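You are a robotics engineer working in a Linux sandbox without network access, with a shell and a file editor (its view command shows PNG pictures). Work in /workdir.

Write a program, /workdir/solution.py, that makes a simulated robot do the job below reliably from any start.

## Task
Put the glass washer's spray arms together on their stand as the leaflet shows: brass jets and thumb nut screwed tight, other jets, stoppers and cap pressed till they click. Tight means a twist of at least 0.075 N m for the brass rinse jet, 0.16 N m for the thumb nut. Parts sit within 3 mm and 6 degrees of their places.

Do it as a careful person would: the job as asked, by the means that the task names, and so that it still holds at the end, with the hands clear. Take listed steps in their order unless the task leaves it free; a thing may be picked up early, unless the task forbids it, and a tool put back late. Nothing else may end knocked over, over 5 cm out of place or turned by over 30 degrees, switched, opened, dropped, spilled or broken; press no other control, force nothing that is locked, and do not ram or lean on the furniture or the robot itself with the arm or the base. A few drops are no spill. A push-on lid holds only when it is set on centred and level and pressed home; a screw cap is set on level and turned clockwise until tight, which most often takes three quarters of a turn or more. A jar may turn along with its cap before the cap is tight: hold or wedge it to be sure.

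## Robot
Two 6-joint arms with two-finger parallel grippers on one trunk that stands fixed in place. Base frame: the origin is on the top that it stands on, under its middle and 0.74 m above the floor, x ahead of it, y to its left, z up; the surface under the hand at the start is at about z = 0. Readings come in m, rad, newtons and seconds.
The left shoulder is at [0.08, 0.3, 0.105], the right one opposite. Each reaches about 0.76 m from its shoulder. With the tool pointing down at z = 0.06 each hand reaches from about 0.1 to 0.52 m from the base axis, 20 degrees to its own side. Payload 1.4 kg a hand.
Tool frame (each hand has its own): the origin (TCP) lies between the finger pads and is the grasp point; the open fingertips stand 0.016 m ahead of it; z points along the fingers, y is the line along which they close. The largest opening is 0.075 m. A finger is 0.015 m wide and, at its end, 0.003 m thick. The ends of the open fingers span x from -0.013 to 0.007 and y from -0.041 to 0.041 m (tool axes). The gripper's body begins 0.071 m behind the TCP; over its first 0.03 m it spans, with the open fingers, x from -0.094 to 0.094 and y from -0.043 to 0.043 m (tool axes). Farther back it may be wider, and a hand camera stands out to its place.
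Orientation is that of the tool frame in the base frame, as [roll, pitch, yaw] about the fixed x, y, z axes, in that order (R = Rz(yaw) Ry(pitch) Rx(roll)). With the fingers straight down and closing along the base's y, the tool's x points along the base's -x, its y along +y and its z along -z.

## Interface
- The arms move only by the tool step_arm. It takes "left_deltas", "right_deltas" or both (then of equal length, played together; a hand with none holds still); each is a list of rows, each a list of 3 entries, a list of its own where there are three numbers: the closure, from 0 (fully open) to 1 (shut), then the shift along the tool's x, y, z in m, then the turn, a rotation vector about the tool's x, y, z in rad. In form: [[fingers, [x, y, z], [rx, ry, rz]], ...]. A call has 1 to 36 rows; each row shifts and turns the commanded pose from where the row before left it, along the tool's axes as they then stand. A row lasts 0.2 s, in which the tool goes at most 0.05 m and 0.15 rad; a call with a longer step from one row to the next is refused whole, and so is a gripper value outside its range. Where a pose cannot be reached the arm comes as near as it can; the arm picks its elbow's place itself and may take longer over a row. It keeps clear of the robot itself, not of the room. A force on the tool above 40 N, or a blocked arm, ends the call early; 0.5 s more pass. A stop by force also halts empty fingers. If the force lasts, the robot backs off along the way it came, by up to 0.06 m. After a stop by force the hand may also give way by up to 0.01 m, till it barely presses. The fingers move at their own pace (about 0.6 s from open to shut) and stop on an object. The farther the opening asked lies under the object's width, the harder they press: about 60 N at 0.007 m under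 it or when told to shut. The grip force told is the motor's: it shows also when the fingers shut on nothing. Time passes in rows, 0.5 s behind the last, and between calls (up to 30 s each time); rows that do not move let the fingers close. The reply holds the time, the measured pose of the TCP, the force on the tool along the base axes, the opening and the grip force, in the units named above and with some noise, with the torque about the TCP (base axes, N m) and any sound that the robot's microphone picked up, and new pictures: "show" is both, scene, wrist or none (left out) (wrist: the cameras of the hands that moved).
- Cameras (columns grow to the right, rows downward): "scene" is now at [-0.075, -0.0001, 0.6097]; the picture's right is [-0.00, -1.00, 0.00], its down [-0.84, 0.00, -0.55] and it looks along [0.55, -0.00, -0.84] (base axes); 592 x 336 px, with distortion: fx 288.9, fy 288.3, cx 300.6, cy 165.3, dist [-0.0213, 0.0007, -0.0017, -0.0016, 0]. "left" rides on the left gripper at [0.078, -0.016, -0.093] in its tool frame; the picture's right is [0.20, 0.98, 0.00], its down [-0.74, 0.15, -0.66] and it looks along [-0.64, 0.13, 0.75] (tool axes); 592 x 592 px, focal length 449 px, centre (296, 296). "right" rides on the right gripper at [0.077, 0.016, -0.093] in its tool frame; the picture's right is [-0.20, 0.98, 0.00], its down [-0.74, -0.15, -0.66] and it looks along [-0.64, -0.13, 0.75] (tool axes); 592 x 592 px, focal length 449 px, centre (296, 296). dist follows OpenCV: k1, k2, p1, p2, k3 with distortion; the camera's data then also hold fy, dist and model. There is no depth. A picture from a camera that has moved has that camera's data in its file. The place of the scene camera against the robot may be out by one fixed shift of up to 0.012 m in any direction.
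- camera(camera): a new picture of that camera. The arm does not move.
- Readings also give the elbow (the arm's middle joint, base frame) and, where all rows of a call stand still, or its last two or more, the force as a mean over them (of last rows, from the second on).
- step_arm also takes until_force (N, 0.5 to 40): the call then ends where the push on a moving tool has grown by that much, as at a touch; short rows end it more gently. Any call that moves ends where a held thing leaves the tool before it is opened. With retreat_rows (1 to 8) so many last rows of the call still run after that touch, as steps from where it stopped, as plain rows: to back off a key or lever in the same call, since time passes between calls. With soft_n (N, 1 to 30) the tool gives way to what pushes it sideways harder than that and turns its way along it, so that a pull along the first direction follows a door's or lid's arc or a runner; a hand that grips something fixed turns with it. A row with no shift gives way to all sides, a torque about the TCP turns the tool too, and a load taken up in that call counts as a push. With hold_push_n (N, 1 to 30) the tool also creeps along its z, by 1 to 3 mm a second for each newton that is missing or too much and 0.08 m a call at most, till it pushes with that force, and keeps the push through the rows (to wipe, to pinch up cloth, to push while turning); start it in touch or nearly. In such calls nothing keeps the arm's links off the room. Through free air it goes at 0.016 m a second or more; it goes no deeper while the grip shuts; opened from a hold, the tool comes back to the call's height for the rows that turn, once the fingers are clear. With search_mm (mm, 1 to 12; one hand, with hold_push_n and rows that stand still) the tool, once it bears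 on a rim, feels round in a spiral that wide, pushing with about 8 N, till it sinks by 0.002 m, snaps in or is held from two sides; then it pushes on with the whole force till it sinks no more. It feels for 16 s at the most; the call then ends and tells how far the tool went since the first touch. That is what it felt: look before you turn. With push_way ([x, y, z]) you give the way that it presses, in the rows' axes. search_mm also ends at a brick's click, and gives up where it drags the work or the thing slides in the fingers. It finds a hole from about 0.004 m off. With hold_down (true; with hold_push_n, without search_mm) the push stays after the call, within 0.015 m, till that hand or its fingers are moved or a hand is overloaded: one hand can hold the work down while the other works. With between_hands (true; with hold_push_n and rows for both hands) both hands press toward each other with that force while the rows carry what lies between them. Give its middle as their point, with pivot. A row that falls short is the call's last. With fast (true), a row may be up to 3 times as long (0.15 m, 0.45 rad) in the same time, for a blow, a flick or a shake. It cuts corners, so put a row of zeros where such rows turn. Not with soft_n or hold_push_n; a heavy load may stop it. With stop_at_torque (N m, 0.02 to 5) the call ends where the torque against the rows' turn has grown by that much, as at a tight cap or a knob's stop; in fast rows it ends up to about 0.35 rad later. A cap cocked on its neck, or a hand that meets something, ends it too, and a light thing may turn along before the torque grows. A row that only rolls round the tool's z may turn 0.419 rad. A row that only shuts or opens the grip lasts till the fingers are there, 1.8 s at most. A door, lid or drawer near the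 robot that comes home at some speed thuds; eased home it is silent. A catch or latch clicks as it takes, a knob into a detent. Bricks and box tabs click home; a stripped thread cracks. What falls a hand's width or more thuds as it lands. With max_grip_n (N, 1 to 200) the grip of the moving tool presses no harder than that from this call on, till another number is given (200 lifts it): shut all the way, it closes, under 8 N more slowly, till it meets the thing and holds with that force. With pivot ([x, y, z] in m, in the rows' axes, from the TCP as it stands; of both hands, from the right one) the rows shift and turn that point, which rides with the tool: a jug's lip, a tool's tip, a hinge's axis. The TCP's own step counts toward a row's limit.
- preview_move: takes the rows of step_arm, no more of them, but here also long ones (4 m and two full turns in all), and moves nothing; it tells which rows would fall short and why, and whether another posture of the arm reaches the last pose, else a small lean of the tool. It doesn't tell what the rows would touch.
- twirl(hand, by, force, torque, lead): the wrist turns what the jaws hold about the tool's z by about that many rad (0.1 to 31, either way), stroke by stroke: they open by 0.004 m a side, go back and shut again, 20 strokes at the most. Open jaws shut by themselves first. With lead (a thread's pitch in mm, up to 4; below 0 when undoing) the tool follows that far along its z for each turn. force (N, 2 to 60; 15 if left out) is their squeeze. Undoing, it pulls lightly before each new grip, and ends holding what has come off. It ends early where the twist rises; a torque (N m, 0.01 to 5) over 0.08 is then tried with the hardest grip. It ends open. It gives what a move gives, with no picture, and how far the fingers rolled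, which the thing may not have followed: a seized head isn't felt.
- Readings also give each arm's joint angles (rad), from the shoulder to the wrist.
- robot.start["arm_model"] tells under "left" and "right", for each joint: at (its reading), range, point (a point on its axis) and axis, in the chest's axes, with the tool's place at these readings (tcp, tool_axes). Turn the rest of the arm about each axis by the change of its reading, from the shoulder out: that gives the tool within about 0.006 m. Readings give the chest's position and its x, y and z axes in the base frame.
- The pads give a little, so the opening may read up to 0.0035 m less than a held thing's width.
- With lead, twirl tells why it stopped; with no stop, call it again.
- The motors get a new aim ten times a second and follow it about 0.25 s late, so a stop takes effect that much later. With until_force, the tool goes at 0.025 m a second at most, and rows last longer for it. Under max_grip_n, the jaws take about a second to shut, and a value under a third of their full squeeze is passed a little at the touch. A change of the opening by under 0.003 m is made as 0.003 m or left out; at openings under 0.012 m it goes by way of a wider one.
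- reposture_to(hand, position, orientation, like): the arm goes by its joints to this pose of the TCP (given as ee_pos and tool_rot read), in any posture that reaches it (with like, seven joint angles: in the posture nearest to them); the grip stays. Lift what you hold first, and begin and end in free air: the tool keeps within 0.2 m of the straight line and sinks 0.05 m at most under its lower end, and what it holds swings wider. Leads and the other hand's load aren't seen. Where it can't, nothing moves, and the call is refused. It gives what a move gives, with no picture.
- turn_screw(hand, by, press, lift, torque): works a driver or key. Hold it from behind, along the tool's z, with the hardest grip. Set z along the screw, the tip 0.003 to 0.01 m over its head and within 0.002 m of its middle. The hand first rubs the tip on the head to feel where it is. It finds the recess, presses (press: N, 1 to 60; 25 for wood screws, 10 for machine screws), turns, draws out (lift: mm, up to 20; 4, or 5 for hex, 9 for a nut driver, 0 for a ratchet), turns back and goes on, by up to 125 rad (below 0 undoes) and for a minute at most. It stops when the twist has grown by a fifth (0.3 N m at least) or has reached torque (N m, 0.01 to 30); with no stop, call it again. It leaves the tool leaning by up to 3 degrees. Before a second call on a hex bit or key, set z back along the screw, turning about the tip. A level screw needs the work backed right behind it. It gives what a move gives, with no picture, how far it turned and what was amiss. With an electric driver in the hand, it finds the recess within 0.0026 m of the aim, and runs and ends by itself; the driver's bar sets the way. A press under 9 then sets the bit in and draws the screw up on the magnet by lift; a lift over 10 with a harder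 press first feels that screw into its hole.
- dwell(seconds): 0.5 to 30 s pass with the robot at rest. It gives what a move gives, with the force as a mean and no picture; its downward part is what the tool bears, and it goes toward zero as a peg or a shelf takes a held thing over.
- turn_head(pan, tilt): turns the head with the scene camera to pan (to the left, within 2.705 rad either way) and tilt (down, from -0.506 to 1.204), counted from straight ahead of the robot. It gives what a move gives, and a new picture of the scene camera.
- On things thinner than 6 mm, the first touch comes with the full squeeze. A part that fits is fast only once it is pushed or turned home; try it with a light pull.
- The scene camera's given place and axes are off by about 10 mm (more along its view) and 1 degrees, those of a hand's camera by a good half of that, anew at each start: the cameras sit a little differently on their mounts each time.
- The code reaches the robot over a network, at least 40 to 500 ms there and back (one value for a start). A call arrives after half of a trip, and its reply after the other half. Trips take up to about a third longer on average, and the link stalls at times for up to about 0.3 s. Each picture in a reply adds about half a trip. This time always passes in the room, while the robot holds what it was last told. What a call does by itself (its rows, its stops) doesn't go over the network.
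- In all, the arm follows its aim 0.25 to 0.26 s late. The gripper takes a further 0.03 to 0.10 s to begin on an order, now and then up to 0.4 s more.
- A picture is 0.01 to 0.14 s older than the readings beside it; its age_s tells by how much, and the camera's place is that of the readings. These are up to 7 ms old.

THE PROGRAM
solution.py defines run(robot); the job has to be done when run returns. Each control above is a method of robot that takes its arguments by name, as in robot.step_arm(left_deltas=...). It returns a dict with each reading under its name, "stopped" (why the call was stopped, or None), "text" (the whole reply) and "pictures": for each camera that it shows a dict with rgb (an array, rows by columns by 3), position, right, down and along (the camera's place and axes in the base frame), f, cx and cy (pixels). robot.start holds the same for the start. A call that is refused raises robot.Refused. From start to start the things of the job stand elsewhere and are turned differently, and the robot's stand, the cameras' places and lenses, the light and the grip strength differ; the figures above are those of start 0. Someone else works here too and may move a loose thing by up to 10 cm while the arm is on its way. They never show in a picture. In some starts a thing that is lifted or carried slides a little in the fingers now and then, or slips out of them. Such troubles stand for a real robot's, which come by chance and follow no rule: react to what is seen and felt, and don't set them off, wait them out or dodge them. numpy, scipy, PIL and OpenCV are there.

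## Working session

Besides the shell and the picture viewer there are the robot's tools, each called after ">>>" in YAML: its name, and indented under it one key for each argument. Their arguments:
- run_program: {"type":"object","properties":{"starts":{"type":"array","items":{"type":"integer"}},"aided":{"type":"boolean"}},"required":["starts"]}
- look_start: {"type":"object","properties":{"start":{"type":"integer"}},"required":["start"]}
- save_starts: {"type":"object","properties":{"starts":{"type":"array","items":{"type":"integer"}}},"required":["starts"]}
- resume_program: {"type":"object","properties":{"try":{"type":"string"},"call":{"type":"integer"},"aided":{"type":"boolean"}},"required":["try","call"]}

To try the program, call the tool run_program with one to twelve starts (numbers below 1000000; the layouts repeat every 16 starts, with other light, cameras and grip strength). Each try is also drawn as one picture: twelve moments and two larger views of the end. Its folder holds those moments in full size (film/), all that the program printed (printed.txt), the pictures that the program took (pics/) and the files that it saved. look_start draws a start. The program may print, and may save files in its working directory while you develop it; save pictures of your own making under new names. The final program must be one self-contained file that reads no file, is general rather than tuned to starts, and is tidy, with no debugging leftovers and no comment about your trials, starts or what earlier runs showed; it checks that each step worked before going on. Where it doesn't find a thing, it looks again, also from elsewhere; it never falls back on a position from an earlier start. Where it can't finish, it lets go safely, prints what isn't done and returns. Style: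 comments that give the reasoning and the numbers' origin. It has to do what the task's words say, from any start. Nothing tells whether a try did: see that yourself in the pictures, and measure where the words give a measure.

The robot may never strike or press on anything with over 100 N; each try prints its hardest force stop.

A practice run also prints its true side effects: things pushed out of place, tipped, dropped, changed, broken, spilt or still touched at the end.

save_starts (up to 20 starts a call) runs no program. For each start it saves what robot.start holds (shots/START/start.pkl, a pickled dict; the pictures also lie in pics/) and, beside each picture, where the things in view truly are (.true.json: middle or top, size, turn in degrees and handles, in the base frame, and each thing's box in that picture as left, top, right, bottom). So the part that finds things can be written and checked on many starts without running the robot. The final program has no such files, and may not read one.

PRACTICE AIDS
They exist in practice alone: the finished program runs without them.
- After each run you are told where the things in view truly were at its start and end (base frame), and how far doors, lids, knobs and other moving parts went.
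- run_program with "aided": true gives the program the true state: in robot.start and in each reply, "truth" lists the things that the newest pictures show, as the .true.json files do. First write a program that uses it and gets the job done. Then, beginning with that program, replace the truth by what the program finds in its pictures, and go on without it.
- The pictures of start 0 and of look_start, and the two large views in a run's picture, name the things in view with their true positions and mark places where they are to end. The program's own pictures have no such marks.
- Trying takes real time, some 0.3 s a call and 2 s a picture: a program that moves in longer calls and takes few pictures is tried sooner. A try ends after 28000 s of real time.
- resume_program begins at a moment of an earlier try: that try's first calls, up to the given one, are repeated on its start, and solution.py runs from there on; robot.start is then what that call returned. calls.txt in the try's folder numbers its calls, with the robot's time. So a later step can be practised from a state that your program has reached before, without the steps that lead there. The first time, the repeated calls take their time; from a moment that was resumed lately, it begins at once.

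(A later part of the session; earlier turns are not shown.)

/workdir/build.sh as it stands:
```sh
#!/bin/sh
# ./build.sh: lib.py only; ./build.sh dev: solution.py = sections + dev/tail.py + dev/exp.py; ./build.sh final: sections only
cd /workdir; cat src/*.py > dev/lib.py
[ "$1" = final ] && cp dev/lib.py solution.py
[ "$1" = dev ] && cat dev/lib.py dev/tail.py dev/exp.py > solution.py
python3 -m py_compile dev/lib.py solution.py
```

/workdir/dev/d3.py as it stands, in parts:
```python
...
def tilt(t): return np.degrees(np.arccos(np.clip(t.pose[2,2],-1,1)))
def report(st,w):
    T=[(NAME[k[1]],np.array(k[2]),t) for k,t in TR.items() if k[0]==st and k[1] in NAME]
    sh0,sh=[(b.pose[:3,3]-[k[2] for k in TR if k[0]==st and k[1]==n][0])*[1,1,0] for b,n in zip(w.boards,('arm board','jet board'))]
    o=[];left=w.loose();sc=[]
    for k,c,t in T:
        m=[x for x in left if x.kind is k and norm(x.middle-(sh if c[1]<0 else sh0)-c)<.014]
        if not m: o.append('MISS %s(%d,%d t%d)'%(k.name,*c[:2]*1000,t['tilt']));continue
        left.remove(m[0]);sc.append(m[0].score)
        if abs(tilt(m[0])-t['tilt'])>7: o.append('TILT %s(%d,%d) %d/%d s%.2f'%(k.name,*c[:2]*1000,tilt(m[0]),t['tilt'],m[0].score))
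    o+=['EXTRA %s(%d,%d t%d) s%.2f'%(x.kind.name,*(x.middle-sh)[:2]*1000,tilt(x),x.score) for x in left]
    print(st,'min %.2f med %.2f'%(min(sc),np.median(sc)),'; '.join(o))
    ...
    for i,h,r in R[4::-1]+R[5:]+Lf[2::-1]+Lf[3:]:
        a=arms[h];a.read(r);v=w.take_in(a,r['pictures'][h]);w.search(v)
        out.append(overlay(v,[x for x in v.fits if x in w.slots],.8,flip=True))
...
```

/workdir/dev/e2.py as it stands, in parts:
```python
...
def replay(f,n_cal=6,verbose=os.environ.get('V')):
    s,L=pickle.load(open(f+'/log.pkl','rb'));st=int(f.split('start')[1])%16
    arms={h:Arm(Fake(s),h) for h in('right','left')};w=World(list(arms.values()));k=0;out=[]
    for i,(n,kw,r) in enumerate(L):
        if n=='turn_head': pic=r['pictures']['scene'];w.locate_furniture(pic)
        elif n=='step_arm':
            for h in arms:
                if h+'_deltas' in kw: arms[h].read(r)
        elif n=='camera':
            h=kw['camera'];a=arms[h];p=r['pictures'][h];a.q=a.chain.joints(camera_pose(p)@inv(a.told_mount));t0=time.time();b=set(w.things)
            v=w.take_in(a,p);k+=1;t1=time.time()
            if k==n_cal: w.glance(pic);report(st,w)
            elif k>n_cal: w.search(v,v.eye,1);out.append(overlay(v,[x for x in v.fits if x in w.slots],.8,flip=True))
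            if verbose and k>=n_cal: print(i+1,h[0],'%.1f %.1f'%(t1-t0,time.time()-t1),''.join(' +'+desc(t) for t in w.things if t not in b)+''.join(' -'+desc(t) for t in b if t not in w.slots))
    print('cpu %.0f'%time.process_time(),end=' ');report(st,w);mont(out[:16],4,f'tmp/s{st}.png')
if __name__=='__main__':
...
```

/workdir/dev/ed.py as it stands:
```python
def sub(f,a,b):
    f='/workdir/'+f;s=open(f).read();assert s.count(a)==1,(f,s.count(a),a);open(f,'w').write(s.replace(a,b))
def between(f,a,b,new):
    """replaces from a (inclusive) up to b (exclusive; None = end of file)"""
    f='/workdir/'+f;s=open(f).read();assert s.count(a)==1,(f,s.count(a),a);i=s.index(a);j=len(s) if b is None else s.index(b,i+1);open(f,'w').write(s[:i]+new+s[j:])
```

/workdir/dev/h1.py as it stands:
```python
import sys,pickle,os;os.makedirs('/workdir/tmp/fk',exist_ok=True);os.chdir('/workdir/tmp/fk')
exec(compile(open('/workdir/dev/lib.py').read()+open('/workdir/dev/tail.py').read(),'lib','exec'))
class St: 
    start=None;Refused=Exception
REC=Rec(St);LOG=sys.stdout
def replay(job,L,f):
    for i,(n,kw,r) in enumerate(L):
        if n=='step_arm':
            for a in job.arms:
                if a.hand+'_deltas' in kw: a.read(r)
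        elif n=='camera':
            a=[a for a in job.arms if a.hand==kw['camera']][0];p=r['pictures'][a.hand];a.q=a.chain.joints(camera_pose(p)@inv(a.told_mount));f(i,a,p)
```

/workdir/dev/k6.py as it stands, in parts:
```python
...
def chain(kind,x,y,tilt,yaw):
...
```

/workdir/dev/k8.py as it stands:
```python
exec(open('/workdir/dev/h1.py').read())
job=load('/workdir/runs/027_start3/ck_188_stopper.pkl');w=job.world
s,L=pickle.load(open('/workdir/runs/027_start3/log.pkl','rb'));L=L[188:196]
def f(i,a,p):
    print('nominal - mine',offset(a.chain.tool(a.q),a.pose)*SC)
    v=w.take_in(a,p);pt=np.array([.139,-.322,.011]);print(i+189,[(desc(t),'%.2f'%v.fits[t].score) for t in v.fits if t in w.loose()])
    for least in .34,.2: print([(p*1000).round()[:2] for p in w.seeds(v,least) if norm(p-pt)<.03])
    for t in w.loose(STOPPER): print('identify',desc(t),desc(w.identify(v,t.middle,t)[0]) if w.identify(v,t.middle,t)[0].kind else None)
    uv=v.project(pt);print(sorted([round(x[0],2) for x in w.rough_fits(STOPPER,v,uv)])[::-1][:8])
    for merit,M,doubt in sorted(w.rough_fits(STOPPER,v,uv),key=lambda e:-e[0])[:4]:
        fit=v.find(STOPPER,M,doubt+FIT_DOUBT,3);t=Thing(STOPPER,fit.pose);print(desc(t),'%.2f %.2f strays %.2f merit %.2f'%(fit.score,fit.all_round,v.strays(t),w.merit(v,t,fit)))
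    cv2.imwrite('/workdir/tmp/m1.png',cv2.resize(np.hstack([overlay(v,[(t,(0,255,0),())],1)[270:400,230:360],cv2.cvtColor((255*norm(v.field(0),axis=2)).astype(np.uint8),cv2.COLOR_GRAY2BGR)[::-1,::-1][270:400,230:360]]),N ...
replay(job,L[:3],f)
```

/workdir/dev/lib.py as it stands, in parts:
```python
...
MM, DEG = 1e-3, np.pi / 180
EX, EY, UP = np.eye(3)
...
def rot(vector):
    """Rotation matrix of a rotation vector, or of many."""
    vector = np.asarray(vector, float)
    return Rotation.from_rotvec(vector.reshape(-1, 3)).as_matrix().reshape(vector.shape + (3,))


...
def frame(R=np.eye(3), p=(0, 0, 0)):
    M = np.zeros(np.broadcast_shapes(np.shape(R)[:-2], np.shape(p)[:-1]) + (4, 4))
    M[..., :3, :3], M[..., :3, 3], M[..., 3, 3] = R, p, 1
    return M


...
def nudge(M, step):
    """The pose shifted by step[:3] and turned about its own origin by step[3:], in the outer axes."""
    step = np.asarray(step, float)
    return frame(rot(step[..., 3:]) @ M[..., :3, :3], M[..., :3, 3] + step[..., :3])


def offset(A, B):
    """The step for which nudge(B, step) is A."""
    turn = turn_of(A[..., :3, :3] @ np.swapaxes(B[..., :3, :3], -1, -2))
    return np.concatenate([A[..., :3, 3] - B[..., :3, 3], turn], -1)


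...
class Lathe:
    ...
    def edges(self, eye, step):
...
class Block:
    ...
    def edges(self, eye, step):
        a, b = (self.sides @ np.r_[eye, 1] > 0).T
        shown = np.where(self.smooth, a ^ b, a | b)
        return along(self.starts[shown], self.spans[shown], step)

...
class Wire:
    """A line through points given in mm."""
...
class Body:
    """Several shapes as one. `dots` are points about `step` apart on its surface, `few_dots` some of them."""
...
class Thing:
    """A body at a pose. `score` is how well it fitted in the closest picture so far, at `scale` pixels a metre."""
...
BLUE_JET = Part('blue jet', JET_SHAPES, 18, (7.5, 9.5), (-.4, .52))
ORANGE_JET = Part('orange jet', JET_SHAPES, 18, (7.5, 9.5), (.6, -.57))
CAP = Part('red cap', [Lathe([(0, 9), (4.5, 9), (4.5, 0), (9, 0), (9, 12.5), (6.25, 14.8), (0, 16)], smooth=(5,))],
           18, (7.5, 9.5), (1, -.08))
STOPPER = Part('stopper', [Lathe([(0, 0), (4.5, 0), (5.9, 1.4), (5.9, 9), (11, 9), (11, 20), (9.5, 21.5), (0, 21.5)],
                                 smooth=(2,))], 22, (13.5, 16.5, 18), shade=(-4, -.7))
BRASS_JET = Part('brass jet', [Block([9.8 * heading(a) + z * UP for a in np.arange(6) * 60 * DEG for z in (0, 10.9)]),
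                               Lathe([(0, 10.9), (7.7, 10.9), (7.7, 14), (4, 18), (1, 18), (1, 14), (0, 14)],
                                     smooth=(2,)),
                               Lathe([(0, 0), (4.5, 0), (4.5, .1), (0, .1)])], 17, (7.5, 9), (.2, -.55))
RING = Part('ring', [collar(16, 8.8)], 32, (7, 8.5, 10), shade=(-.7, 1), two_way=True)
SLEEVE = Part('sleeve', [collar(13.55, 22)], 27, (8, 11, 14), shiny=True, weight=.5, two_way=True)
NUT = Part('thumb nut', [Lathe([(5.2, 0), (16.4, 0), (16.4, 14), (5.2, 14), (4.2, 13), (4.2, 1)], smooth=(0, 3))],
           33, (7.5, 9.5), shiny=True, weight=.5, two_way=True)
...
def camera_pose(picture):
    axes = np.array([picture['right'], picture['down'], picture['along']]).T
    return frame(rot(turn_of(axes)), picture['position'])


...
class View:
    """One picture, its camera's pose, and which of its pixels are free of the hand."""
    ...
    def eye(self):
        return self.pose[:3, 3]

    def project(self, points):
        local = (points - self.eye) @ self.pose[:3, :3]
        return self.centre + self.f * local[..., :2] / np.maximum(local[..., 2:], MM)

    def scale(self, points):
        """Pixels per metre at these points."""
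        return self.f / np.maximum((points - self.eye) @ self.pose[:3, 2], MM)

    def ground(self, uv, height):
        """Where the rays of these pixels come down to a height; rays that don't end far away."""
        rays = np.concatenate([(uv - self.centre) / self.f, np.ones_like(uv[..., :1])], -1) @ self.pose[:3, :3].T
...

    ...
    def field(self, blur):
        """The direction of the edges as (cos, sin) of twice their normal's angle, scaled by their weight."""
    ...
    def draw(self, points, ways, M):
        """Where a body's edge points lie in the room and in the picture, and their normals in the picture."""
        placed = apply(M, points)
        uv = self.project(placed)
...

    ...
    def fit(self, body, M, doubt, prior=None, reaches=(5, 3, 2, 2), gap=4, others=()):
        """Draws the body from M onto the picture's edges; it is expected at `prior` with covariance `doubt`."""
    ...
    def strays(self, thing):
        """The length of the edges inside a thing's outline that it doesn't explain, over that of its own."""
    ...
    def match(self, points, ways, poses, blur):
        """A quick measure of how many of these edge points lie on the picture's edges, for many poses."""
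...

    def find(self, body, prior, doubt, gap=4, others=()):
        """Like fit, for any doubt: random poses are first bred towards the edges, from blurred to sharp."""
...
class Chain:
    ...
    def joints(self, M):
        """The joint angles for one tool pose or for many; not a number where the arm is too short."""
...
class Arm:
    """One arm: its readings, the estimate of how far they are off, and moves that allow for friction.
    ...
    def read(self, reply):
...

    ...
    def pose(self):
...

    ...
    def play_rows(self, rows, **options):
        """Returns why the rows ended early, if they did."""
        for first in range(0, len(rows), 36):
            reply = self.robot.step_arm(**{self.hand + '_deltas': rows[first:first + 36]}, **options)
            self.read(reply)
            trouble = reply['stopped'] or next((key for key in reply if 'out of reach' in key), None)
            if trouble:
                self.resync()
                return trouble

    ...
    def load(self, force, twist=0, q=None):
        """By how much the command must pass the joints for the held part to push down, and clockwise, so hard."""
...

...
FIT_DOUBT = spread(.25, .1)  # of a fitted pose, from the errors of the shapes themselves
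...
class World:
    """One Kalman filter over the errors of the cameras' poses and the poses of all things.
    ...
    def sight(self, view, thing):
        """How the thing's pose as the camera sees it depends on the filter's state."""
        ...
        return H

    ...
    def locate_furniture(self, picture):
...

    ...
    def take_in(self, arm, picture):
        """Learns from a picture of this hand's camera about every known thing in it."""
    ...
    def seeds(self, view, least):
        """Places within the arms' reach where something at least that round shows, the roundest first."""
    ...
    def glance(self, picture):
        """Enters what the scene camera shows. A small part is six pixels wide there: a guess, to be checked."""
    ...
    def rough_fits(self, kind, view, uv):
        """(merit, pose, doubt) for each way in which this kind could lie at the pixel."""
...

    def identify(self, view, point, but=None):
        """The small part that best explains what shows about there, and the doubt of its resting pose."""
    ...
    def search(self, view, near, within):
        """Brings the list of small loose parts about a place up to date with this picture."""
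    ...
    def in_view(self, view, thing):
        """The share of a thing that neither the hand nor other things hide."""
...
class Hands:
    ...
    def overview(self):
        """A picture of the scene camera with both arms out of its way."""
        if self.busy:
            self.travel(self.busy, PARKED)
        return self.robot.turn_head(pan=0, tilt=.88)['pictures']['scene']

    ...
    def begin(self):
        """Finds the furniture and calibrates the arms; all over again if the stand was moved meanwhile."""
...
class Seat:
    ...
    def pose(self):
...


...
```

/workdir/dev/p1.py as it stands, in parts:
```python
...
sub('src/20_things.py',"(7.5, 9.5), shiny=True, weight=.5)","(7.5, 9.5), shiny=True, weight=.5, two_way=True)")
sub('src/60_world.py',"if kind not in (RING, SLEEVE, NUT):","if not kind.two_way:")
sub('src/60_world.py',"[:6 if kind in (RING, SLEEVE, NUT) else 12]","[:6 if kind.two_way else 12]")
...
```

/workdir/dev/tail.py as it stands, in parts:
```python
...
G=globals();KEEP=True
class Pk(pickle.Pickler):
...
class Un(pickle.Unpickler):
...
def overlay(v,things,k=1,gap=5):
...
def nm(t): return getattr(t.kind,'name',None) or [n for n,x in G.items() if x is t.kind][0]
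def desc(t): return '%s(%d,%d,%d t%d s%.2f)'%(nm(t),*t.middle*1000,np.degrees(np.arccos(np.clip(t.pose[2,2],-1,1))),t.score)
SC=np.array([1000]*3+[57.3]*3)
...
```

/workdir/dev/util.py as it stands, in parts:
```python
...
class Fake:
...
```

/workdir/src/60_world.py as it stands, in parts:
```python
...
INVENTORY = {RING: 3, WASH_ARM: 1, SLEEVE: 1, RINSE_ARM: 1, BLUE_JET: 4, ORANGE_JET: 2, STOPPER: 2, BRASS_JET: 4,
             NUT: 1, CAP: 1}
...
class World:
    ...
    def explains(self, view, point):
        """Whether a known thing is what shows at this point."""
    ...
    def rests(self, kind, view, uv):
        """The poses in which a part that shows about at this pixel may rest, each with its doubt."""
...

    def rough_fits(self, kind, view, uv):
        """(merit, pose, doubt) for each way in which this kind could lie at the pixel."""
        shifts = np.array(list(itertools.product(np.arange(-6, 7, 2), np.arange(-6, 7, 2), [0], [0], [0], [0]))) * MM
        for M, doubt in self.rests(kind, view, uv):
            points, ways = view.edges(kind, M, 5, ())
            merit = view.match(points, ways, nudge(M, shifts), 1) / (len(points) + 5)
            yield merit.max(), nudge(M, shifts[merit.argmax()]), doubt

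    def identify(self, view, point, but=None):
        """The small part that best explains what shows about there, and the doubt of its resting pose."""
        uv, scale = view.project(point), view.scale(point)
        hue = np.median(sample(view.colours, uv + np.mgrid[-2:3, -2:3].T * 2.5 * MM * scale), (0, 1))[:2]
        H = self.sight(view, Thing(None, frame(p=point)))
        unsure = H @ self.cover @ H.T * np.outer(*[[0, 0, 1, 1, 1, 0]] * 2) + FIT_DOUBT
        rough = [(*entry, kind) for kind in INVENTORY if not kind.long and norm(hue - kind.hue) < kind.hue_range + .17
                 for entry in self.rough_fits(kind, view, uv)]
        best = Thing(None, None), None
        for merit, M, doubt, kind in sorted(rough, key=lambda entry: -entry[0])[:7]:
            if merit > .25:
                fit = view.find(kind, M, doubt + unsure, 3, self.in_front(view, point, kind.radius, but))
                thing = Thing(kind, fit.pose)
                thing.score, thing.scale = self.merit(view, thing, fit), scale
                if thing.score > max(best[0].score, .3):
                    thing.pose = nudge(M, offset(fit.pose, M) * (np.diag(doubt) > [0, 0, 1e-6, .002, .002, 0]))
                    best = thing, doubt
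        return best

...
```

```bash
cd /workdir; cat > dev/k9.py <<'E'
exec(open('/workdir/dev/h1.py').read())
job=load('/workdir/runs/027_start3/ck_188_stopper.pkl');w=job.world
s,L=pickle.load(open('/workdir/runs/027_start3/log.pkl','rb'));L=L[188:196]
def f(i,a,p):
    v=w.take_in(a,p);pt=np.array([.139,-.322,.011]);uv=v.project(pt);print('scale',v.scale(pt));ims=[]
    res=[]
    for merit,M,doubt in w.rough_fits(STOPPER,v,uv):
        t0=time.time();fit=v.find(STOPPER,M,doubt+FIT_DOUBT,3);t=Thing(STOPPER,fit.pose);m=w.merit(v,t,fit)
        print(desc(Thing(STOPPER,M)),'yaw %d'%np.degrees(np.arctan2(M[1,2],M[0,2])),'rough %.2f'%merit,desc(t),'yaw %d'%np.degrees(np.arctan2(fit.pose[1,2],fit.pose[0,2])),'%.2f %.2f strays %.2f merit %.2f'%(fit.score,fit.all_round,v.strays(t),m),'%.2fs'%(time.time()-t0));res.append((fit.score,t))
    res.sort(key=lambda e:-e[0])
    cv2.imwrite('/workdir/tmp/m1.png',np.hstack([cv2.resize(overlay(v,[(t,(0,255,0),())],3)[810:1200,690:1080],None,fx=1,fy=1) for _,t in res[:3]]))
replay(job,L[:2],f)
E
cd dev; python3 k9.py
```

```text
scale 2709.11748361657
stopper(138,-322,10 t0 s0.00) yaw 0 rough 0.40 stopper(139,-322,10 t0 s0.00) yaw 42 0.29 0.20 strays 0.33 merit 0.00 0.04s
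stopper(136,-320,10 t180 s0.00) yaw 0 rough 0.22 stopper(136,-321,10 t179 s0.00) yaw -68 0.17 0.14 strays 0.26 merit 0.00 0.03s
stopper(140,-318,10 t89 s0.00) yaw 0 rough 0.16 stopper(137,-324,10 t90 s0.00) yaw -30 0.13 0.12 strays 0.41 merit 0.00 0.05s
stopper(138,-322,10 t89 s0.00) yaw 29 rough 0.17 stopper(138,-322,10 t90 s0.00) yaw 54 0.16 0.11 strays 0.30 merit 0.00 0.05s
stopper(136,-324,10 t89 s0.00) yaw 59 rough 0.28 stopper(139,-323,10 t90 s0.00) yaw 66 0.23 0.19 strays 0.29 merit 0.00 0.04s
stopper(140,-322,10 t89 s0.00) yaw 89 rough 0.25 stopper(139,-322,10 t90 s0.00) yaw 78 0.31 0.25 strays 0.32 merit 0.11 0.09s
stopper(144,-316,10 t89 s0.00) yaw 119 rough 0.13 stopper(139,-322,11 t89 s0.00) yaw 168 0.66 0.60 strays 0.27 merit 0.48 0.09s
stopper(136,-322,10 t89 s0.00) yaw 150 rough 0.17 stopper(139,-322,11 t89 s0.00) yaw 168 0.66 0.60 strays 0.27 merit 0.48 0.04s
stopper(138,-324,10 t89 s0.00) yaw 180 rough 0.19 stopper(139,-322,11 t89 s0.00) yaw 168 0.67 0.60 strays 0.27 merit 0.48 0.04s
stopper(140,-324,10 t89 s0.00) yaw -149 rough 0.19 stopper(140,-323,11 t89 s0.00) yaw -129 0.13 0.11 strays 0.37 merit 0.00 0.05s
stopper(140,-316,10 t89 s0.00) yaw -120 rough 0.22 stopper(139,-322,11 t89 s0.00) yaw -104 0.21 0.17 strays 0.35 merit 0.00 0.06s
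stopper(138,-320,10 t89 s0.00) yaw -90 rough 0.28 stopper(140,-318,10 t89 s0.00) yaw -95 0.26 0.19 strays 0.31 merit 0.00 0.05s
stopper(138,-326,10 t89 s0.00) yaw -59 rough 0.17 stopper(137,-320,10 t89 s0.00) yaw -81 0.23 0.21 strays 0.31 merit 0.00 0.05s
stopper(140,-322,10 t89 s0.00) yaw -30 rough 0.12 stopper(137,-325,11 t89 s0.00) yaw -59 0.12 0.08 strays 0.36 merit 0.00 0.05s
stopper(136,-322,10 t21 s0.00) yaw 0 rough 0.44 stopper(137,-322,12 t15 s0.00) yaw 4 0.25 0.20 strays 0.33 merit 0.00 0.04s
stopper(138,-324,10 t21 s0.00) yaw 59 rough 0.44 stopper(138,-324,10 t24 s0.00) yaw 71 0.34 0.23 strays 0.32 merit 0.11 0.04s
stopper(140,-324,10 t21 s0.00) yaw 119 rough 0.41 stopper(140,-322,10 t14 s0.00) yaw 107 0.34 0.26 strays 0.33 merit 0.12 0.05s
stopper(140,-324,10 t21 s0.00) yaw 180 rough 0.34 stopper(140,-322,11 t9 s0.00) yaw 153 0.30 0.21 strays 0.32 merit 0.08 0.04s
stopper(140,-320,10 t22 s0.00) yaw -120 rough 0.42 stopper(140,-321,10 t21 s0.00) yaw -111 0.31 0.22 strays 0.38 merit 0.06 0.05s
stopper(136,-322,10 t21 s0.00) yaw -59 rough 0.38 stopper(139,-320,11 t11 s0.00) yaw -68 0.29 0.20 strays 0.34 merit 0.00 0.04s
```

View /workdir/tmp/m1.png

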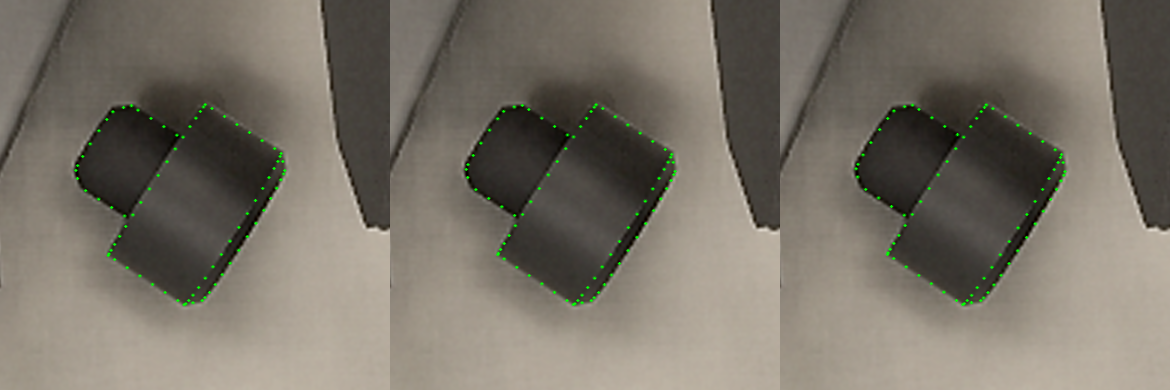

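```bash
cd /workdir/dev; cat d1.py | head -30; cat > k10.py <<'E'
# benchmark: identify() at the true places of parts and on ghosts, over logged pictures
from d3 import *
import os
def desc(t): return '%s(%d,%d,%d t%d s%.2f)'%(t.kind.name,*t.middle*1000,tilt(t),t.score) if t.kind else None
def collect(f,n_cal=6):
    s,L=pickle.load(open(f+'/log.pkl','rb'));st=int(f.split('start')[1])%16
    arms={h:Arm(Fake(s),h) for h in('right','left')};w=World(list(arms.values()));k=0;out=[]
    for i,(n,kw,r) in enumerate(L):
        if n=='turn_head': pic=r['pictures']['scene'];w.locate_furniture(pic)
        elif n=='step_arm':
            for h in arms:
                if h+'_deltas' in kw: arms[h].read(r)
        elif n=='camera':
            h=kw['camera'];a=arms[h];p=r['pictures'][h];a.q=a.chain.joints(camera_pose(p)@inv(a.told_mount));b=set(w.things)
            v=w.take_in(a,p);k+=1
            if k==n_cal: w.glance(pic)
            elif k>n_cal:
                w.search(v,v.eye,1);print(st,i+1,h[0],'%.0f'%time.process_time(),''.join(' +'+desc(t) for t in w.things if t not in b)) if os.environ.get('V') else 0
    print('cpu %.0f'%time.process_time(),end=' ');report(st,w)
for f in sys.argv[1:]: collect(f)
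E
ls ../runs/010_start3/pics | wc -l; cd ..; ./build.sh; (time python3 dev/k10.py runs/010_start3 runs/010_start4) 2>&1 | tail -20
```

```text
# replays survey logs; gathers colour and score statistics with the truth's labels
from util import *
NAME={'wash jet':BLUE_JET,'drive jet':ORANGE_JET,'spindle cap':CAP,'end stopper':STOPPER,'brass rinse jet':BRASS_JET,'bearing ring':RING,'spacer sleeve':SLEEVE,'thumb nut':NUT,'wash arm':WASH_ARM,'rinse arm':RINSE_ARM}
def begin(f):
    s,L=pickle.load(open(f,'rb'));st=int(f.split('start')[1].split('/')[0])
    arms={h:Arm(Fake(s),h) for h in('left','right')};w=World(list(arms.values()));w.locate_furniture(s['pictures']['scene'])
    w.tub.pose[:2,3]=w.boards[0].pose[:2,3]+[-.035,.28]
    pics=[(i,h,l[2]) for i,l in enumerate(L) for h in (l[2].get('pictures') or {}) if h!='scene' and h+'_ee_pos' in l[2]]
    return st,arms,w,pics
if __name__=='__main__':
  for f in sys.argv[1:]:
    st,arms,w,pics=begin(f);out=[]
    for i,h,r in pics:
        a=arms[h];a.read(r);t=time.time();p0=a.camera;v=w.take_in(a,r['pictures'][h]);t1=time.time();S=w.seeds(v)
        print(st,i,h,'%.2f %.2f'%(t1-t,time.time()-t1),offset(a.camera,p0)*([1000]*3+[57]*3),['%.2f/%d'%(f.score,f.count) for f in v.fits.values()],len(S))
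        if len(out)<12:
            im=overlay(v,list(v.fits),.8)
            for p in v.project(S): cv2.circle(im,tuple((p*.8).astype(int)),5,(0,255,0),2)
            out.append(im[::-1,::-1])
    print([xyyaw(t.pose) for t in w.things])
    mont(out,4,'tmp/m1.png')
44
/workdir/dev/lib.py:1039: RuntimeWarning: invalid value encountered in divide
  merit = view.match(points, ways, frame(R, places), 1) / len(points)
cpu 4 Traceback (most recent call last):
  File "/workdir/dev/k10.py", line 20, in <module>
    for f in sys.argv[1:]: collect(f)
                           ~~~~~~~^^^
  File "/workdir/dev/k10.py", line 19, in collect
    print('cpu %.0f'%time.process_time(),end=' ');report(st,w)
                                                  ~~~~~~^^^^^^
  File "/workdir/dev/d3.py", line 13, in report
    print(st,'min %.2f med %.2f'%(min(sc),np.median(sc)),'; '.join(o))
                                  ~~~^^^^
ValueError: min() iterable argument is empty

real	0m3.781s
user	0m2.699s
sys	0m1.060s
```

```bash
cd /workdir; cat > dev/k10.py <<'E'
# benchmark: search() over logged surveys, against the truth
from d3 import *
import os,warnings;warnings.simplefilter('ignore')
def desc(t): return '%s(%d,%d,%d t%d s%.2f)'%(t.kind.name,*t.middle*1000,tilt(t),t.score) if t.kind else None
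for f in sys.argv[1:]:
    st,arms,w,pics=begin(f+'/log.pkl');t0=time.process_time();seen=0
    R=[p for p in pics if p[1]=='right'];Lf=[p for p in pics if p[1]=='left']
    for i,h,r in R[4::-1]+R[5:]+Lf[2::-1]+Lf[3:]:
        a=arms[h];a.read(r);b=set(w.things);v=w.take_in(a,r['pictures'][h]);w.search(v,v.eye,1);seen+=len(set(w.things)-b)
        if os.environ.get('V'): print(i,h[0],''.join(' +'+desc(t) for t in w.things if t not in b)+''.join(' -'+desc(t) for t in b if t not in w.slots))
    print('%.1fs/pic adds %d'%((time.process_time()-t0)/len(pics),seen),end=' ');report(st,w);sys.stdout.flush()
E
(time (python3 dev/k10.py runs/010_start{2,3,4,5} & python3 dev/k10.py runs/010_start{8,9,14,15}; wait)) 2>&1 | tail -20
```

```text
5.2s/pic adds 27 8 min 0.42 med 0.73 MISS wash arm(325,285 t0); MISS rinse arm(325,195 t0); TILT brass jet(349,-414) 179/0 s0.42; EXTRA thumb nut(325,-265 t89) s0.48; EXTRA thumb nut(180,-564 t84) s0.54; EXTRA sleeve(431,314 t85) s0.44; EXTRA thumb nut(168,235 t89) s0.46; EXTRA thumb nut(167,97 t82) s0.45
6.5s/pic adds 22 2 min 0.39 med 0.66 MISS wash arm(336,341 t0); MISS rinse arm(331,251 t0); MISS stopper(197,-299 t0); EXTRA thumb nut(321,-209 t63) s0.51; EXTRA thumb nut(179,-502 t81) s0.41
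4.9s/pic adds 30 9 min 0.42 med 0.59 MISS wash arm(326,338 t0); MISS sleeve(450,104 t90); MISS rinse arm(259,202 t0); EXTRA ring(179,-508 t87) s0.53; EXTRA thumb nut(589,-626 t29) s0.54; EXTRA ring(454,356 t0) s0.43
5.0s/pic adds 19 3 min 0.46 med 0.60 MISS wash arm(325,335 t0); MISS rinse arm(278,209 t2); MISS blue jet(434,-526 t0); MISS blue jet(526,-465 t90); MISS stopper(155,-325 t90); MISS brass jet(330,-313 t0); MISS red cap(451,-405 t0); MISS blue jet(532,-467 t90); MISS blue jet(585,-490 t88); EXTRA thumb nut(327,-212 t66) s0.54; EXTRA thumb nut(184,-421 t0) s0.60; EXTRA thumb nut(181,-510 t85) s0.49; EXTRA blue jet(448,-533 t12) s0.66; EXTRA thumb nut(198,317 t41) s0.48
6.4s/pic adds 28 14 min 0.44 med 0.60 MISS wash arm(325,335 t0); MISS rinse arm(325,245 t0); MISS brass jet(412,-545 t90); MISS sleeve(421,111 t0); EXTRA thumb nut(183,-510 t87) s0.47; EXTRA thumb nut(192,241 t88) s0.50; EXTRA ring(496,298 t0) s0.44
5.9s/pic adds 27 4 min 0.34 med 0.66 MISS wash arm(317,339 t0); MISS rinse arm(315,249 t0); EXTRA thumb nut(596,-623 t30) s0.48
7.2s/pic adds 23 15 min 0.46 med 0.66 MISS wash arm(325,335 t0); MISS rinse arm(325,245 t0); TILT red cap(397,-313) 20/0 s0.55; MISS brass jet(285,-446 t0); MISS brass jet(278,-328 t0); EXTRA thumb nut(586,-615 t31) s0.54
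6.5s/pic adds 22 5 min 0.45 med 0.63 MISS wash arm(370,279 t0); MISS rinse arm(261,164 t11); MISS ring(194,293 t0); EXTRA thumb nut(327,-243 t84) s0.65; EXTRA sleeve(187,-514 t87) s0.47

real	8m20.682s
user	16m12.505s
sys	0m13.808s
```

```bash
cd /workdir; cat > dev/k11.py <<'E'
# records every candidate that identify() refines, with its picture, for quick experiments on the merit
exec(open('/workdir/dev/h1.py').read());sys.path.insert(0,'/workdir/dev')
import warnings;warnings.simplefilter('ignore')
TR=pickle.load(open('/workdir/tmp/truth.pkl','rb'))
NAME={'wash jet':BLUE_JET,'drive jet':ORANGE_JET,'spindle cap':CAP,'end stopper':STOPPER,'brass rinse jet':BRASS_JET,'bearing ring':RING,'spacer sleeve':SLEEVE,'thumb nut':NUT}
class Fake:
    def __init__(s,start): s.start=start
if __name__=='__main__':
 for f in sys.argv[1:]:
    s,L=pickle.load(open('/workdir/runs/'+f+'/log.pkl','rb'));st=int(f.split('start')[1])
    arms={h:Arm(Fake(s),h) for h in('left','right')};w=World(list(arms.values()));w.locate_furniture(s['pictures']['scene']);w.tub.pose[:2,3]=w.boards[0].pose[:2,3]+[-.035,.28]
    pics=[(i,h,l[2]) for i,l in enumerate(L) for h in (l[2].get('pictures') or {}) if h!='scene' and h+'_ee_pos' in l[2]]
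    R=[p for p in pics if p[1]=='right'];Lf=[p for p in pics if p[1]=='left'];out=[]
    for i,h,r in R[4::-1]+R[5:]+Lf[2::-1]+Lf[3:]:
        a=arms[h];a.read(r);v=w.take_in(a,r['pictures'][h])
        H=w.sight(v,Thing(None,frame(p=v.ground(v.centre,0))))
        out.append(dict(rgb=v.rgb,f=v.f,centre=v.centre,pose=v.pose,free=v.free>0,hand=h,things=[(t.kind,t.pose) for t in w.things],unsure=H@w.cover@H.T,seeds=w.seeds(v,.34)[:25],call=i))
    with open('/workdir/tmp/views%d.pkl'%st,'wb') as g: Pk(g).dump(out)
    print(st,len(out),time.process_time())
E
(time (python3 dev/k11.py 010_start{2,3,4,5} & python3 dev/k11.py 010_start{8,9,14,15}; wait)) 2>&1 | tail -20
```

```text
2 19 15.452828335
3 18 28.366639182
4 21 44.197002886
5 19 59.108787568
8 19 17.021456929
9 19 30.406405802
14 20 46.995628615
15 18 62.160917565

real	1m2.128s
user	1m54.558s
sys	0m6.944s
```

```bash
cd /workdir; cat > dev/k12.py <<'E'
# labelled seeds from the recorded views
exec(open('/workdir/dev/k11.py').read().split("if __name__")[0])
class W(World):
    def __init__(s,d):
        s.slots={Thing(k,p):0 for k,p in d['things']};s.built=[];s.stand,*s.boards,s.tub,s.leaflet=list(s.slots)[:5];s.d=d
        s.cover=d['unsure'];s.head=None
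    def sight(s,v,t): return np.eye(6)
def mkview(d):
    v=View(dict(rgb=d['rgb'],f=d['f'],cx=d['centre'][0]+.5,cy=d['centre'][1]+.5,right=d['pose'][:3,0],down=d['pose'][:3,1],along=d['pose'][:3,2],position=d['pose'][:3,3]));v.free=d['free'].astype(np.float32);v.fits={};v.owner=1;return v
def views(st): return Un(open('/workdir/tmp/views%d.pkl'%st,'rb')).load()
def truths(st,w):
    sh0,sh=[(b.pose[:3,3]-[k[2] for k in TR if k[0]==st and k[1]==n][0])*[1,1,0] for b,n in zip(w.boards,('arm board','jet board'))]
    return [(NAME[k[1]],np.array(k[2])+(sh if k[2][1]<0 else sh0),t['tilt']) for k,t in TR.items() if k[0]==st and k[1] in NAME]
def cropped(v,t,k=160):
    c=v.project(t.middle);r=.03*v.scale(t.middle);A=np.array([[-k/2/r,0,k/2+c[0]*k/2/r],[0,-k/2/r,k/2+c[1]*k/2/r]])
    im=cv2.warpAffine((255*(v.rgb[:,:,::-1]/255.)**.75).astype(np.uint8),A,(k,k),flags=cv2.INTER_CUBIC)
    for p in v.draw(*v.edges(t.kind,t.pose,5,()),t.pose)[1]@A[:,:2].T+A[:,2]: cv2.circle(im,tuple((p*8).astype(int)),6,(0,255,0),-1,cv2.LINE_AA,3)
    return im
if __name__=='__main__':
  out=[]
  for st in map(int,sys.argv[2:]):
    for n,d in enumerate(views(st)):
        w,v=W(d),mkview(d);T=truths(st,w);done=[]
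        arms=[np.array(k[2]) for k in TR if k[0]==st and k[1] in('wash arm','rinse arm')]
        for p in d['seeds']:
            if any(norm(p-q)<.014 for q in done) or w.explains(v,p) or any(abs(p[1]-a[1])<.05 and abs(p[0]-a[0])<.16 for a in arms): continue
            near=[t for t in T if norm((t[1]-p)[:2])<.016]
            if near and near[0][2]<5 and near[0][0] not in (NUT,SLEEVE,RING) and np.random.rand()<.8: done.append(p);continue
            t,_=w.identify(v,p)
            if t.kind and t.score>.42 or near: done.append(t.middle if t.kind else p)
            if t.kind or near: out.append((st,n,p,near and near[0],t.kind,t.pose,t.score))
    print(st,len(out),time.process_time(),flush=True)
  with open('/workdir/tmp/cand%s.pkl'%sys.argv[1],'wb') as g: Pk(g).dump(out)
E
cd dev; python3 - <<'E'
from ed import *
sub('src/60_world.py',"""        for M, doubt in self.rests(kind, view, uv):
            points, ways = view.edges(kind, M, 5, ())
            merit = view.match(points, ways, nudge(M, shifts), 1) / (len(points) + 5)""","""        blur = int(np.clip(1.3 * MM * view.scale(view.ground(uv, 0)), 1, 4))
        for M, doubt in self.rests(kind, view, uv):
            points, ways = view.edges(kind, M, 5, ())
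            merit = view.match(points, ways, nudge(M, shifts), blur) / (len(points) + 5)""")
E
cd ..; ./build.sh; cd dev; python3 k9.py | cut -c1-150
```

```text
scale 2709.11748361657
stopper(138,-322,10 t0 s0.00) yaw 0 rough 0.66 stopper(139,-322,10 t0 s0.00) yaw 42 0.29 0.20 strays 0.33 merit 0.00 0.05s
stopper(136,-320,10 t180 s0.00) yaw 0 rough 0.39 stopper(136,-321,10 t179 s0.00) yaw -68 0.17 0.14 strays 0.26 merit 0.00 0.05s
stopper(140,-318,10 t89 s0.00) yaw 0 rough 0.20 stopper(137,-324,10 t90 s0.00) yaw -30 0.13 0.12 strays 0.41 merit 0.00 0.07s
stopper(138,-322,10 t89 s0.00) yaw 29 rough 0.26 stopper(138,-322,10 t90 s0.00) yaw 54 0.16 0.11 strays 0.30 merit 0.00 0.05s
stopper(138,-322,10 t89 s0.00) yaw 59 rough 0.47 stopper(138,-323,11 t89 s0.00) yaw 69 0.22 0.17 strays 0.31 merit 0.00 0.06s
stopper(138,-328,10 t89 s0.00) yaw 89 rough 0.41 stopper(139,-323,10 t90 s0.00) yaw 78 0.25 0.18 strays 0.32 merit 0.00 0.07s
stopper(142,-316,10 t89 s0.00) yaw 119 rough 0.21 stopper(139,-322,11 t89 s0.00) yaw 168 0.66 0.59 strays 0.27 merit 0.48 0.13s
stopper(138,-320,10 t89 s0.00) yaw 150 rough 0.28 stopper(139,-322,11 t89 s0.00) yaw 168 0.66 0.60 strays 0.27 merit 0.48 0.06s
stopper(138,-322,10 t89 s0.00) yaw 180 rough 0.27 stopper(139,-322,11 t89 s0.00) yaw 169 0.67 0.60 strays 0.27 merit 0.48 0.07s
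stopper(140,-324,10 t89 s0.00) yaw -149 rough 0.29 stopper(140,-323,11 t89 s0.00) yaw -129 0.13 0.11 strays 0.37 merit 0.00 0.05s
stopper(142,-316,10 t89 s0.00) yaw -120 rough 0.36 stopper(140,-317,10 t90 s0.00) yaw -105 0.22 0.16 strays 0.34 merit 0.00 0.08s
stopper(138,-320,10 t89 s0.00) yaw -90 rough 0.48 stopper(140,-318,10 t89 s0.00) yaw -95 0.26 0.19 strays 0.31 merit 0.00 0.08s
stopper(138,-326,10 t89 s0.00) yaw -59 rough 0.27 stopper(137,-320,10 t89 s0.00) yaw -81 0.23 0.21 strays 0.31 merit 0.00 0.06s
stopper(138,-324,10 t89 s0.00) yaw -30 rough 0.15 stopper(137,-325,10 t90 s0.00) yaw -55 0.09 0.06 strays 0.36 merit 0.00 0.12s
stopper(136,-322,10 t21 s0.00) yaw 0 rough 0.66 stopper(137,-322,12 t15 s0.00) yaw 4 0.25 0.20 strays 0.33 merit 0.00 0.05s
stopper(138,-324,10 t21 s0.00) yaw 59 rough 0.72 stopper(138,-324,10 t24 s0.00) yaw 71 0.34 0.23 strays 0.32 merit 0.11 0.06s
stopper(140,-324,10 t21 s0.00) yaw 119 rough 0.67 stopper(140,-322,10 t14 s0.00) yaw 107 0.34 0.26 strays 0.33 merit 0.12 0.07s
stopper(140,-322,10 t21 s0.00) yaw 180 rough 0.58 stopper(140,-322,11 t9 s0.00) yaw 149 0.28 0.23 strays 0.32 merit 0.00 0.05s
stopper(140,-320,10 t22 s0.00) yaw -120 rough 0.63 stopper(140,-321,10 t21 s0.00) yaw -111 0.31 0.22 strays 0.38 merit 0.06 0.05s
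stopper(138,-320,10 t21 s0.00) yaw -59 rough 0.61 stopper(139,-321,10 t20 s0.00) yaw -86 0.32 0.24 strays 0.36 merit 0.08 0.05s
```

```bash
cd /workdir/dev; cat > k13.py <<'E'
exec(open('/workdir/dev/h1.py').read())
job=load('/workdir/runs/027_start3/ck_188_stopper.pkl');w=job.world
s,L=pickle.load(open('/workdir/runs/027_start3/log.pkl','rb'));L=L[188:196]
def f(i,a,p):
    v=w.take_in(a,p);pt=np.array([.139,-.322,.011]);uv=v.project(pt)
    merit,M,doubt=list(w.rough_fits(STOPPER,v,uv))[8];fit=v.find(STOPPER,M,doubt+FIT_DOUBT,3);print(offset(fit.pose,M)*SC)
    for yaw in 0,4,8,12,16:
        c=Thing(STOPPER,fit.pose).middle;P=frame(p=c)@frame(rot(yaw*DEG*UP))@frame(p=-c)@fit.pose
        pts,ways=v.edges(STOPPER,P,5,());print(yaw,len(pts),[round(float(v.match(pts,ways,P,b)/len(pts)),2) for b in (0,1,2,3,4)])
    F=v.field(3);print(norm(F,axis=2).max())
replay(job,L[:2],f)
E
python3 k13.py
```

```text
[  0.41  -2.67   0.15   0.05   0.25 -10.94]
0 83 [0.78, 0.76, 0.74, 0.73, 0.7]
4 83 [0.54, 0.58, 0.65, 0.68, 0.67]
8 105 [0.23, 0.28, 0.34, 0.38, 0.37]
12 105 [0.14, 0.16, 0.22, 0.27, 0.29]
16 105 [0.1, 0.11, 0.15, 0.2, 0.24]
1.8926882743711047
```

```bash
cd /workdir/dev; python3 - <<'E'
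from ed import *
between('src/60_world.py',"    def rough_fits(self","    def identify(self",'''    def rough_fits(self, kind, view, uv):
        """(merit, pose, doubt) for each way in which this kind could lie at the pixel."""
        blur, grid = int(np.clip(MM * view.scale(view.ground(uv, 0)), 1, 3)), np.arange(-6, 7, 2) * MM
        for M, doubt in self.rests(kind, view, uv):
            yaws = np.arange(-12, 13, 6) * DEG if abs(M[2, 2]) < .5 else [0]
            poses = nudge(M @ frame(p=kind.middle), list(itertools.product(grid, grid, [0], [0], [0], yaws)))
            poses = poses @ frame(p=-kind.middle)
            points, ways = view.edges(kind, M, 5, ())
            merit = view.match(points, ways, poses, blur) / (len(points) + 5)
            yield merit.max(), poses[merit.argmax()], doubt

''')
sub('src/60_world.py',"""        rough = [(*entry, kind) for kind in INVENTORY if not kind.long and norm(hue - kind.hue) < kind.hue_range + .17
                 for entry in self.rough_fits(kind, view, uv)]
        best = Thing(None, None), None
        for merit, M, doubt, kind in sorted(rough, key=lambda entry: -entry[0])[:7]:
            if merit > .25:""","""        kinds = [kind for kind in INVENTORY if not kind.long and norm(hue - kind.hue) < kind.hue_range + .17]
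        rough = sorted(((*entry, kind) for kind in kinds for entry in self.rough_fits(kind, view, uv)),
                       key=lambda entry: -entry[0])
        # A round outline fits any blob roughly, so those of parts on their side get their own share of the tries.
        standing, lying = ([entry for entry in rough if (abs(entry[1][2, 2]) < .5) == side] for side in (False, True))
        best = Thing(None, None), None
        for merit, M, doubt, kind in standing[:5] + lying[:3]:
            if merit > .25 and best[0].score < .75:""")
E
cd ..; ./build.sh; cd dev; python3 k9.py | cut -c1-150 | sed -n 4,15p; (time (python3 k12.py A 2 3 4 5 & python3 k12.py B 8 9 14 15; wait)) 2>&1 | tail -20
```

```text
stopper(138,-328,10 t89 s0.00) yaw -12 rough 0.25 stopper(137,-325,11 t89 s0.00) yaw -24 0.11 0.08 strays 0.41 merit 0.00 0.10s
stopper(136,-322,10 t89 s0.00) yaw 41 rough 0.29 stopper(136,-321,10 t90 s0.00) yaw 49 0.17 0.13 strays 0.32 merit 0.00 0.09s
stopper(138,-324,10 t89 s0.00) yaw 71 rough 0.45 stopper(139,-322,10 t90 s0.00) yaw 77 0.31 0.25 strays 0.32 merit 0.11 0.12s
stopper(138,-324,10 t89 s0.00) yaw 78 rough 0.39 stopper(139,-322,10 t90 s0.00) yaw 77 0.31 0.25 strays 0.32 merit 0.11 0.09s
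stopper(140,-318,10 t89 s0.00) yaw 107 rough 0.22 stopper(139,-322,10 t90 s0.00) yaw 79 0.28 0.23 strays 0.33 merit 0.00 0.08s
stopper(138,-322,10 t89 s0.00) yaw 162 rough 0.49 stopper(139,-322,11 t89 s0.00) yaw 168 0.67 0.60 strays 0.27 merit 0.48 0.08s
stopper(138,-324,10 t89 s0.00) yaw 168 rough 0.39 stopper(139,-322,11 t89 s0.00) yaw 168 0.67 0.60 strays 0.27 merit 0.48 0.06s
stopper(138,-324,10 t89 s0.00) yaw -138 rough 0.29 stopper(140,-323,11 t89 s0.00) yaw -120 0.15 0.12 strays 0.39 merit 0.00 0.08s
stopper(138,-328,10 t89 s0.00) yaw -108 rough 0.35 stopper(139,-322,11 t89 s0.00) yaw -101 0.25 0.18 strays 0.35 merit 0.00 0.12s
stopper(138,-320,10 t89 s0.00) yaw -84 rough 0.39 stopper(137,-320,11 t89 s0.00) yaw -86 0.27 0.23 strays 0.33 merit 0.00 0.07s
stopper(138,-326,10 t89 s0.00) yaw -71 rough 0.29 stopper(137,-320,10 t89 s0.00) yaw -84 0.26 0.20 strays 0.32 merit 0.00 0.10s
stopper(136,-324,10 t89 s0.00) yaw -42 rough 0.21 stopper(138,-320,11 t89 s0.00) yaw -73 0.18 0.15 strays 0.33 merit 0.00 0.12s
8 40 73.988707037
2 32 88.510240148
9 70 167.262001816
3 66 174.40607183
4 123 301.799549998
14 114 303.4768873
5 160 395.550647859
15 157 413.117997146

real	6m59.380s
user	13m26.403s
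sys	0m2.766s
```

```bash
cd /workdir/dev; cat > k14.py <<'E'
exec(open('/workdir/dev/k12.py').read().split("if __name__")[0])
C=sum([Un(open('/workdir/tmp/cand%s.pkl'%x,'rb')).load() for x in 'AB'],[]);V={}
def get(st,n):
    if st not in V: V.clear();V[st]=views(st)
    return W(V[st][n]),mkview(V[st][n])
def label(c):
    st,n,p,near,kind,pose,score=c
    if not near: return 'ghost'
    if kind is None: return 'none'
    tl=np.degrees(np.arccos(np.clip(pose[2,2],-1,1)));a=near[2]
    if kind.two_way: tl,a=min(tl,180-tl),min(a,180-a)
    return 'true' if kind is near[0] and abs(tl-a)<12 else 'wrong'
if __name__=='__main__':
    from collections import Counter
    print(Counter(map(label,C)));G={'ghost':[],'wrong':[],'true':[],'none':[]}
    for c in C:
        st,n,p,near,kind,pose,score=c;l=label(c)
        if l=='ghost' and score>.42 or l=='wrong' and score>.4 or l=='true' and score<.46 or l=='none':
            w,v=get(st,n);t=Thing(kind,pose) if kind else Thing(near[0],frame(p=p+[0,0,1]))
            if l=='none':
                if w.in_view(v,Thing(near[0],frame(p=p*[1,1,0])))<.8: continue
                t=Thing(Body([Wire([(0,0,0),(1,0,0),(1,1,0),(0,0,1)])]),frame(p=p))
            im=cropped(v,t,128);cv2.putText(im,'%d/%d %s %.2f'%(st,n,(kind or near[0]).name[-5:],score),(2,11),0,.38,(0,255,255),1);G[l].append(im)
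    for l,ims in G.items():
        print(l,len(ims));ims=ims[:60];ims+=[ims[0]*0]*(-len(ims)%12);cv2.imwrite('/workdir/tmp/g_%s.png'%l,np.vstack([np.hstack(ims[i:i+12]) for i in range(0,len(ims),12)]))
E
python3 k14.py; cd ../tmp; python3 -c "
import cv2,numpy as np
cv2.imwrite('m1.png',np.vstack([cv2.imread('g_%s.png'%l) for l in ('ghost','wrong')]));cv2.imwrite('m2.png',np.vstack([cv2.imread('g_%s.png'%l) for l in ('true','none')]))"
```

```text
Traceback (most recent call last):
  File "/workdir/dev/k14.py", line 1, in <module>
    exec(open('/workdir/dev/k12.py').read().split("if __name__")[0])
    ~~~~^^^^^^^^^^^^^^^^^^^^^^^^^^^^^^^^^^^^^^^^^^^^^^^^^^^^^^^^^^^^
  File "<string>", line 2
    exec(open('/workdir/dev/k11.py').read().split("
                                                  ^
SyntaxError: unterminated string literal (detected at line 2)
[ WARN:0@0.032] global loadsave.cpp:275 findDecoder imread_('g_ghost.png'): can't open/read file: check file path/integrity
[ WARN:0@0.032] global loadsave.cpp:275 findDecoder imread_('g_wrong.png'): can't open/read file: check file path/integrity
Traceback (most recent call last):
  File "<string>", line 3, in <module>
    cv2.imwrite('m1.png',np.vstack([cv2.imread('g_%s.png'%l) for l in ('ghost','wrong')]));cv2.imwrite('m2.png',np.vstack([cv2.imread('g_%s.png'%l) for l in ('true','none')]))
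    ~~~~~~~~~~~^^^^^^^^^^^^^^^^^^^^^^^^^^^^^^^^^^^^^^^^^^^^^^^^^^^^^^^^^^^^^^^^^^^^^^^^^^^
cv2.error: OpenCV(4.12.0) :-1: error: (-5:Bad argument) in function 'imwrite'
> Overload resolution failed:
>  - img data type = object is not supported
>  - Expected Ptr<cv::UMat> for argument 'img'
```

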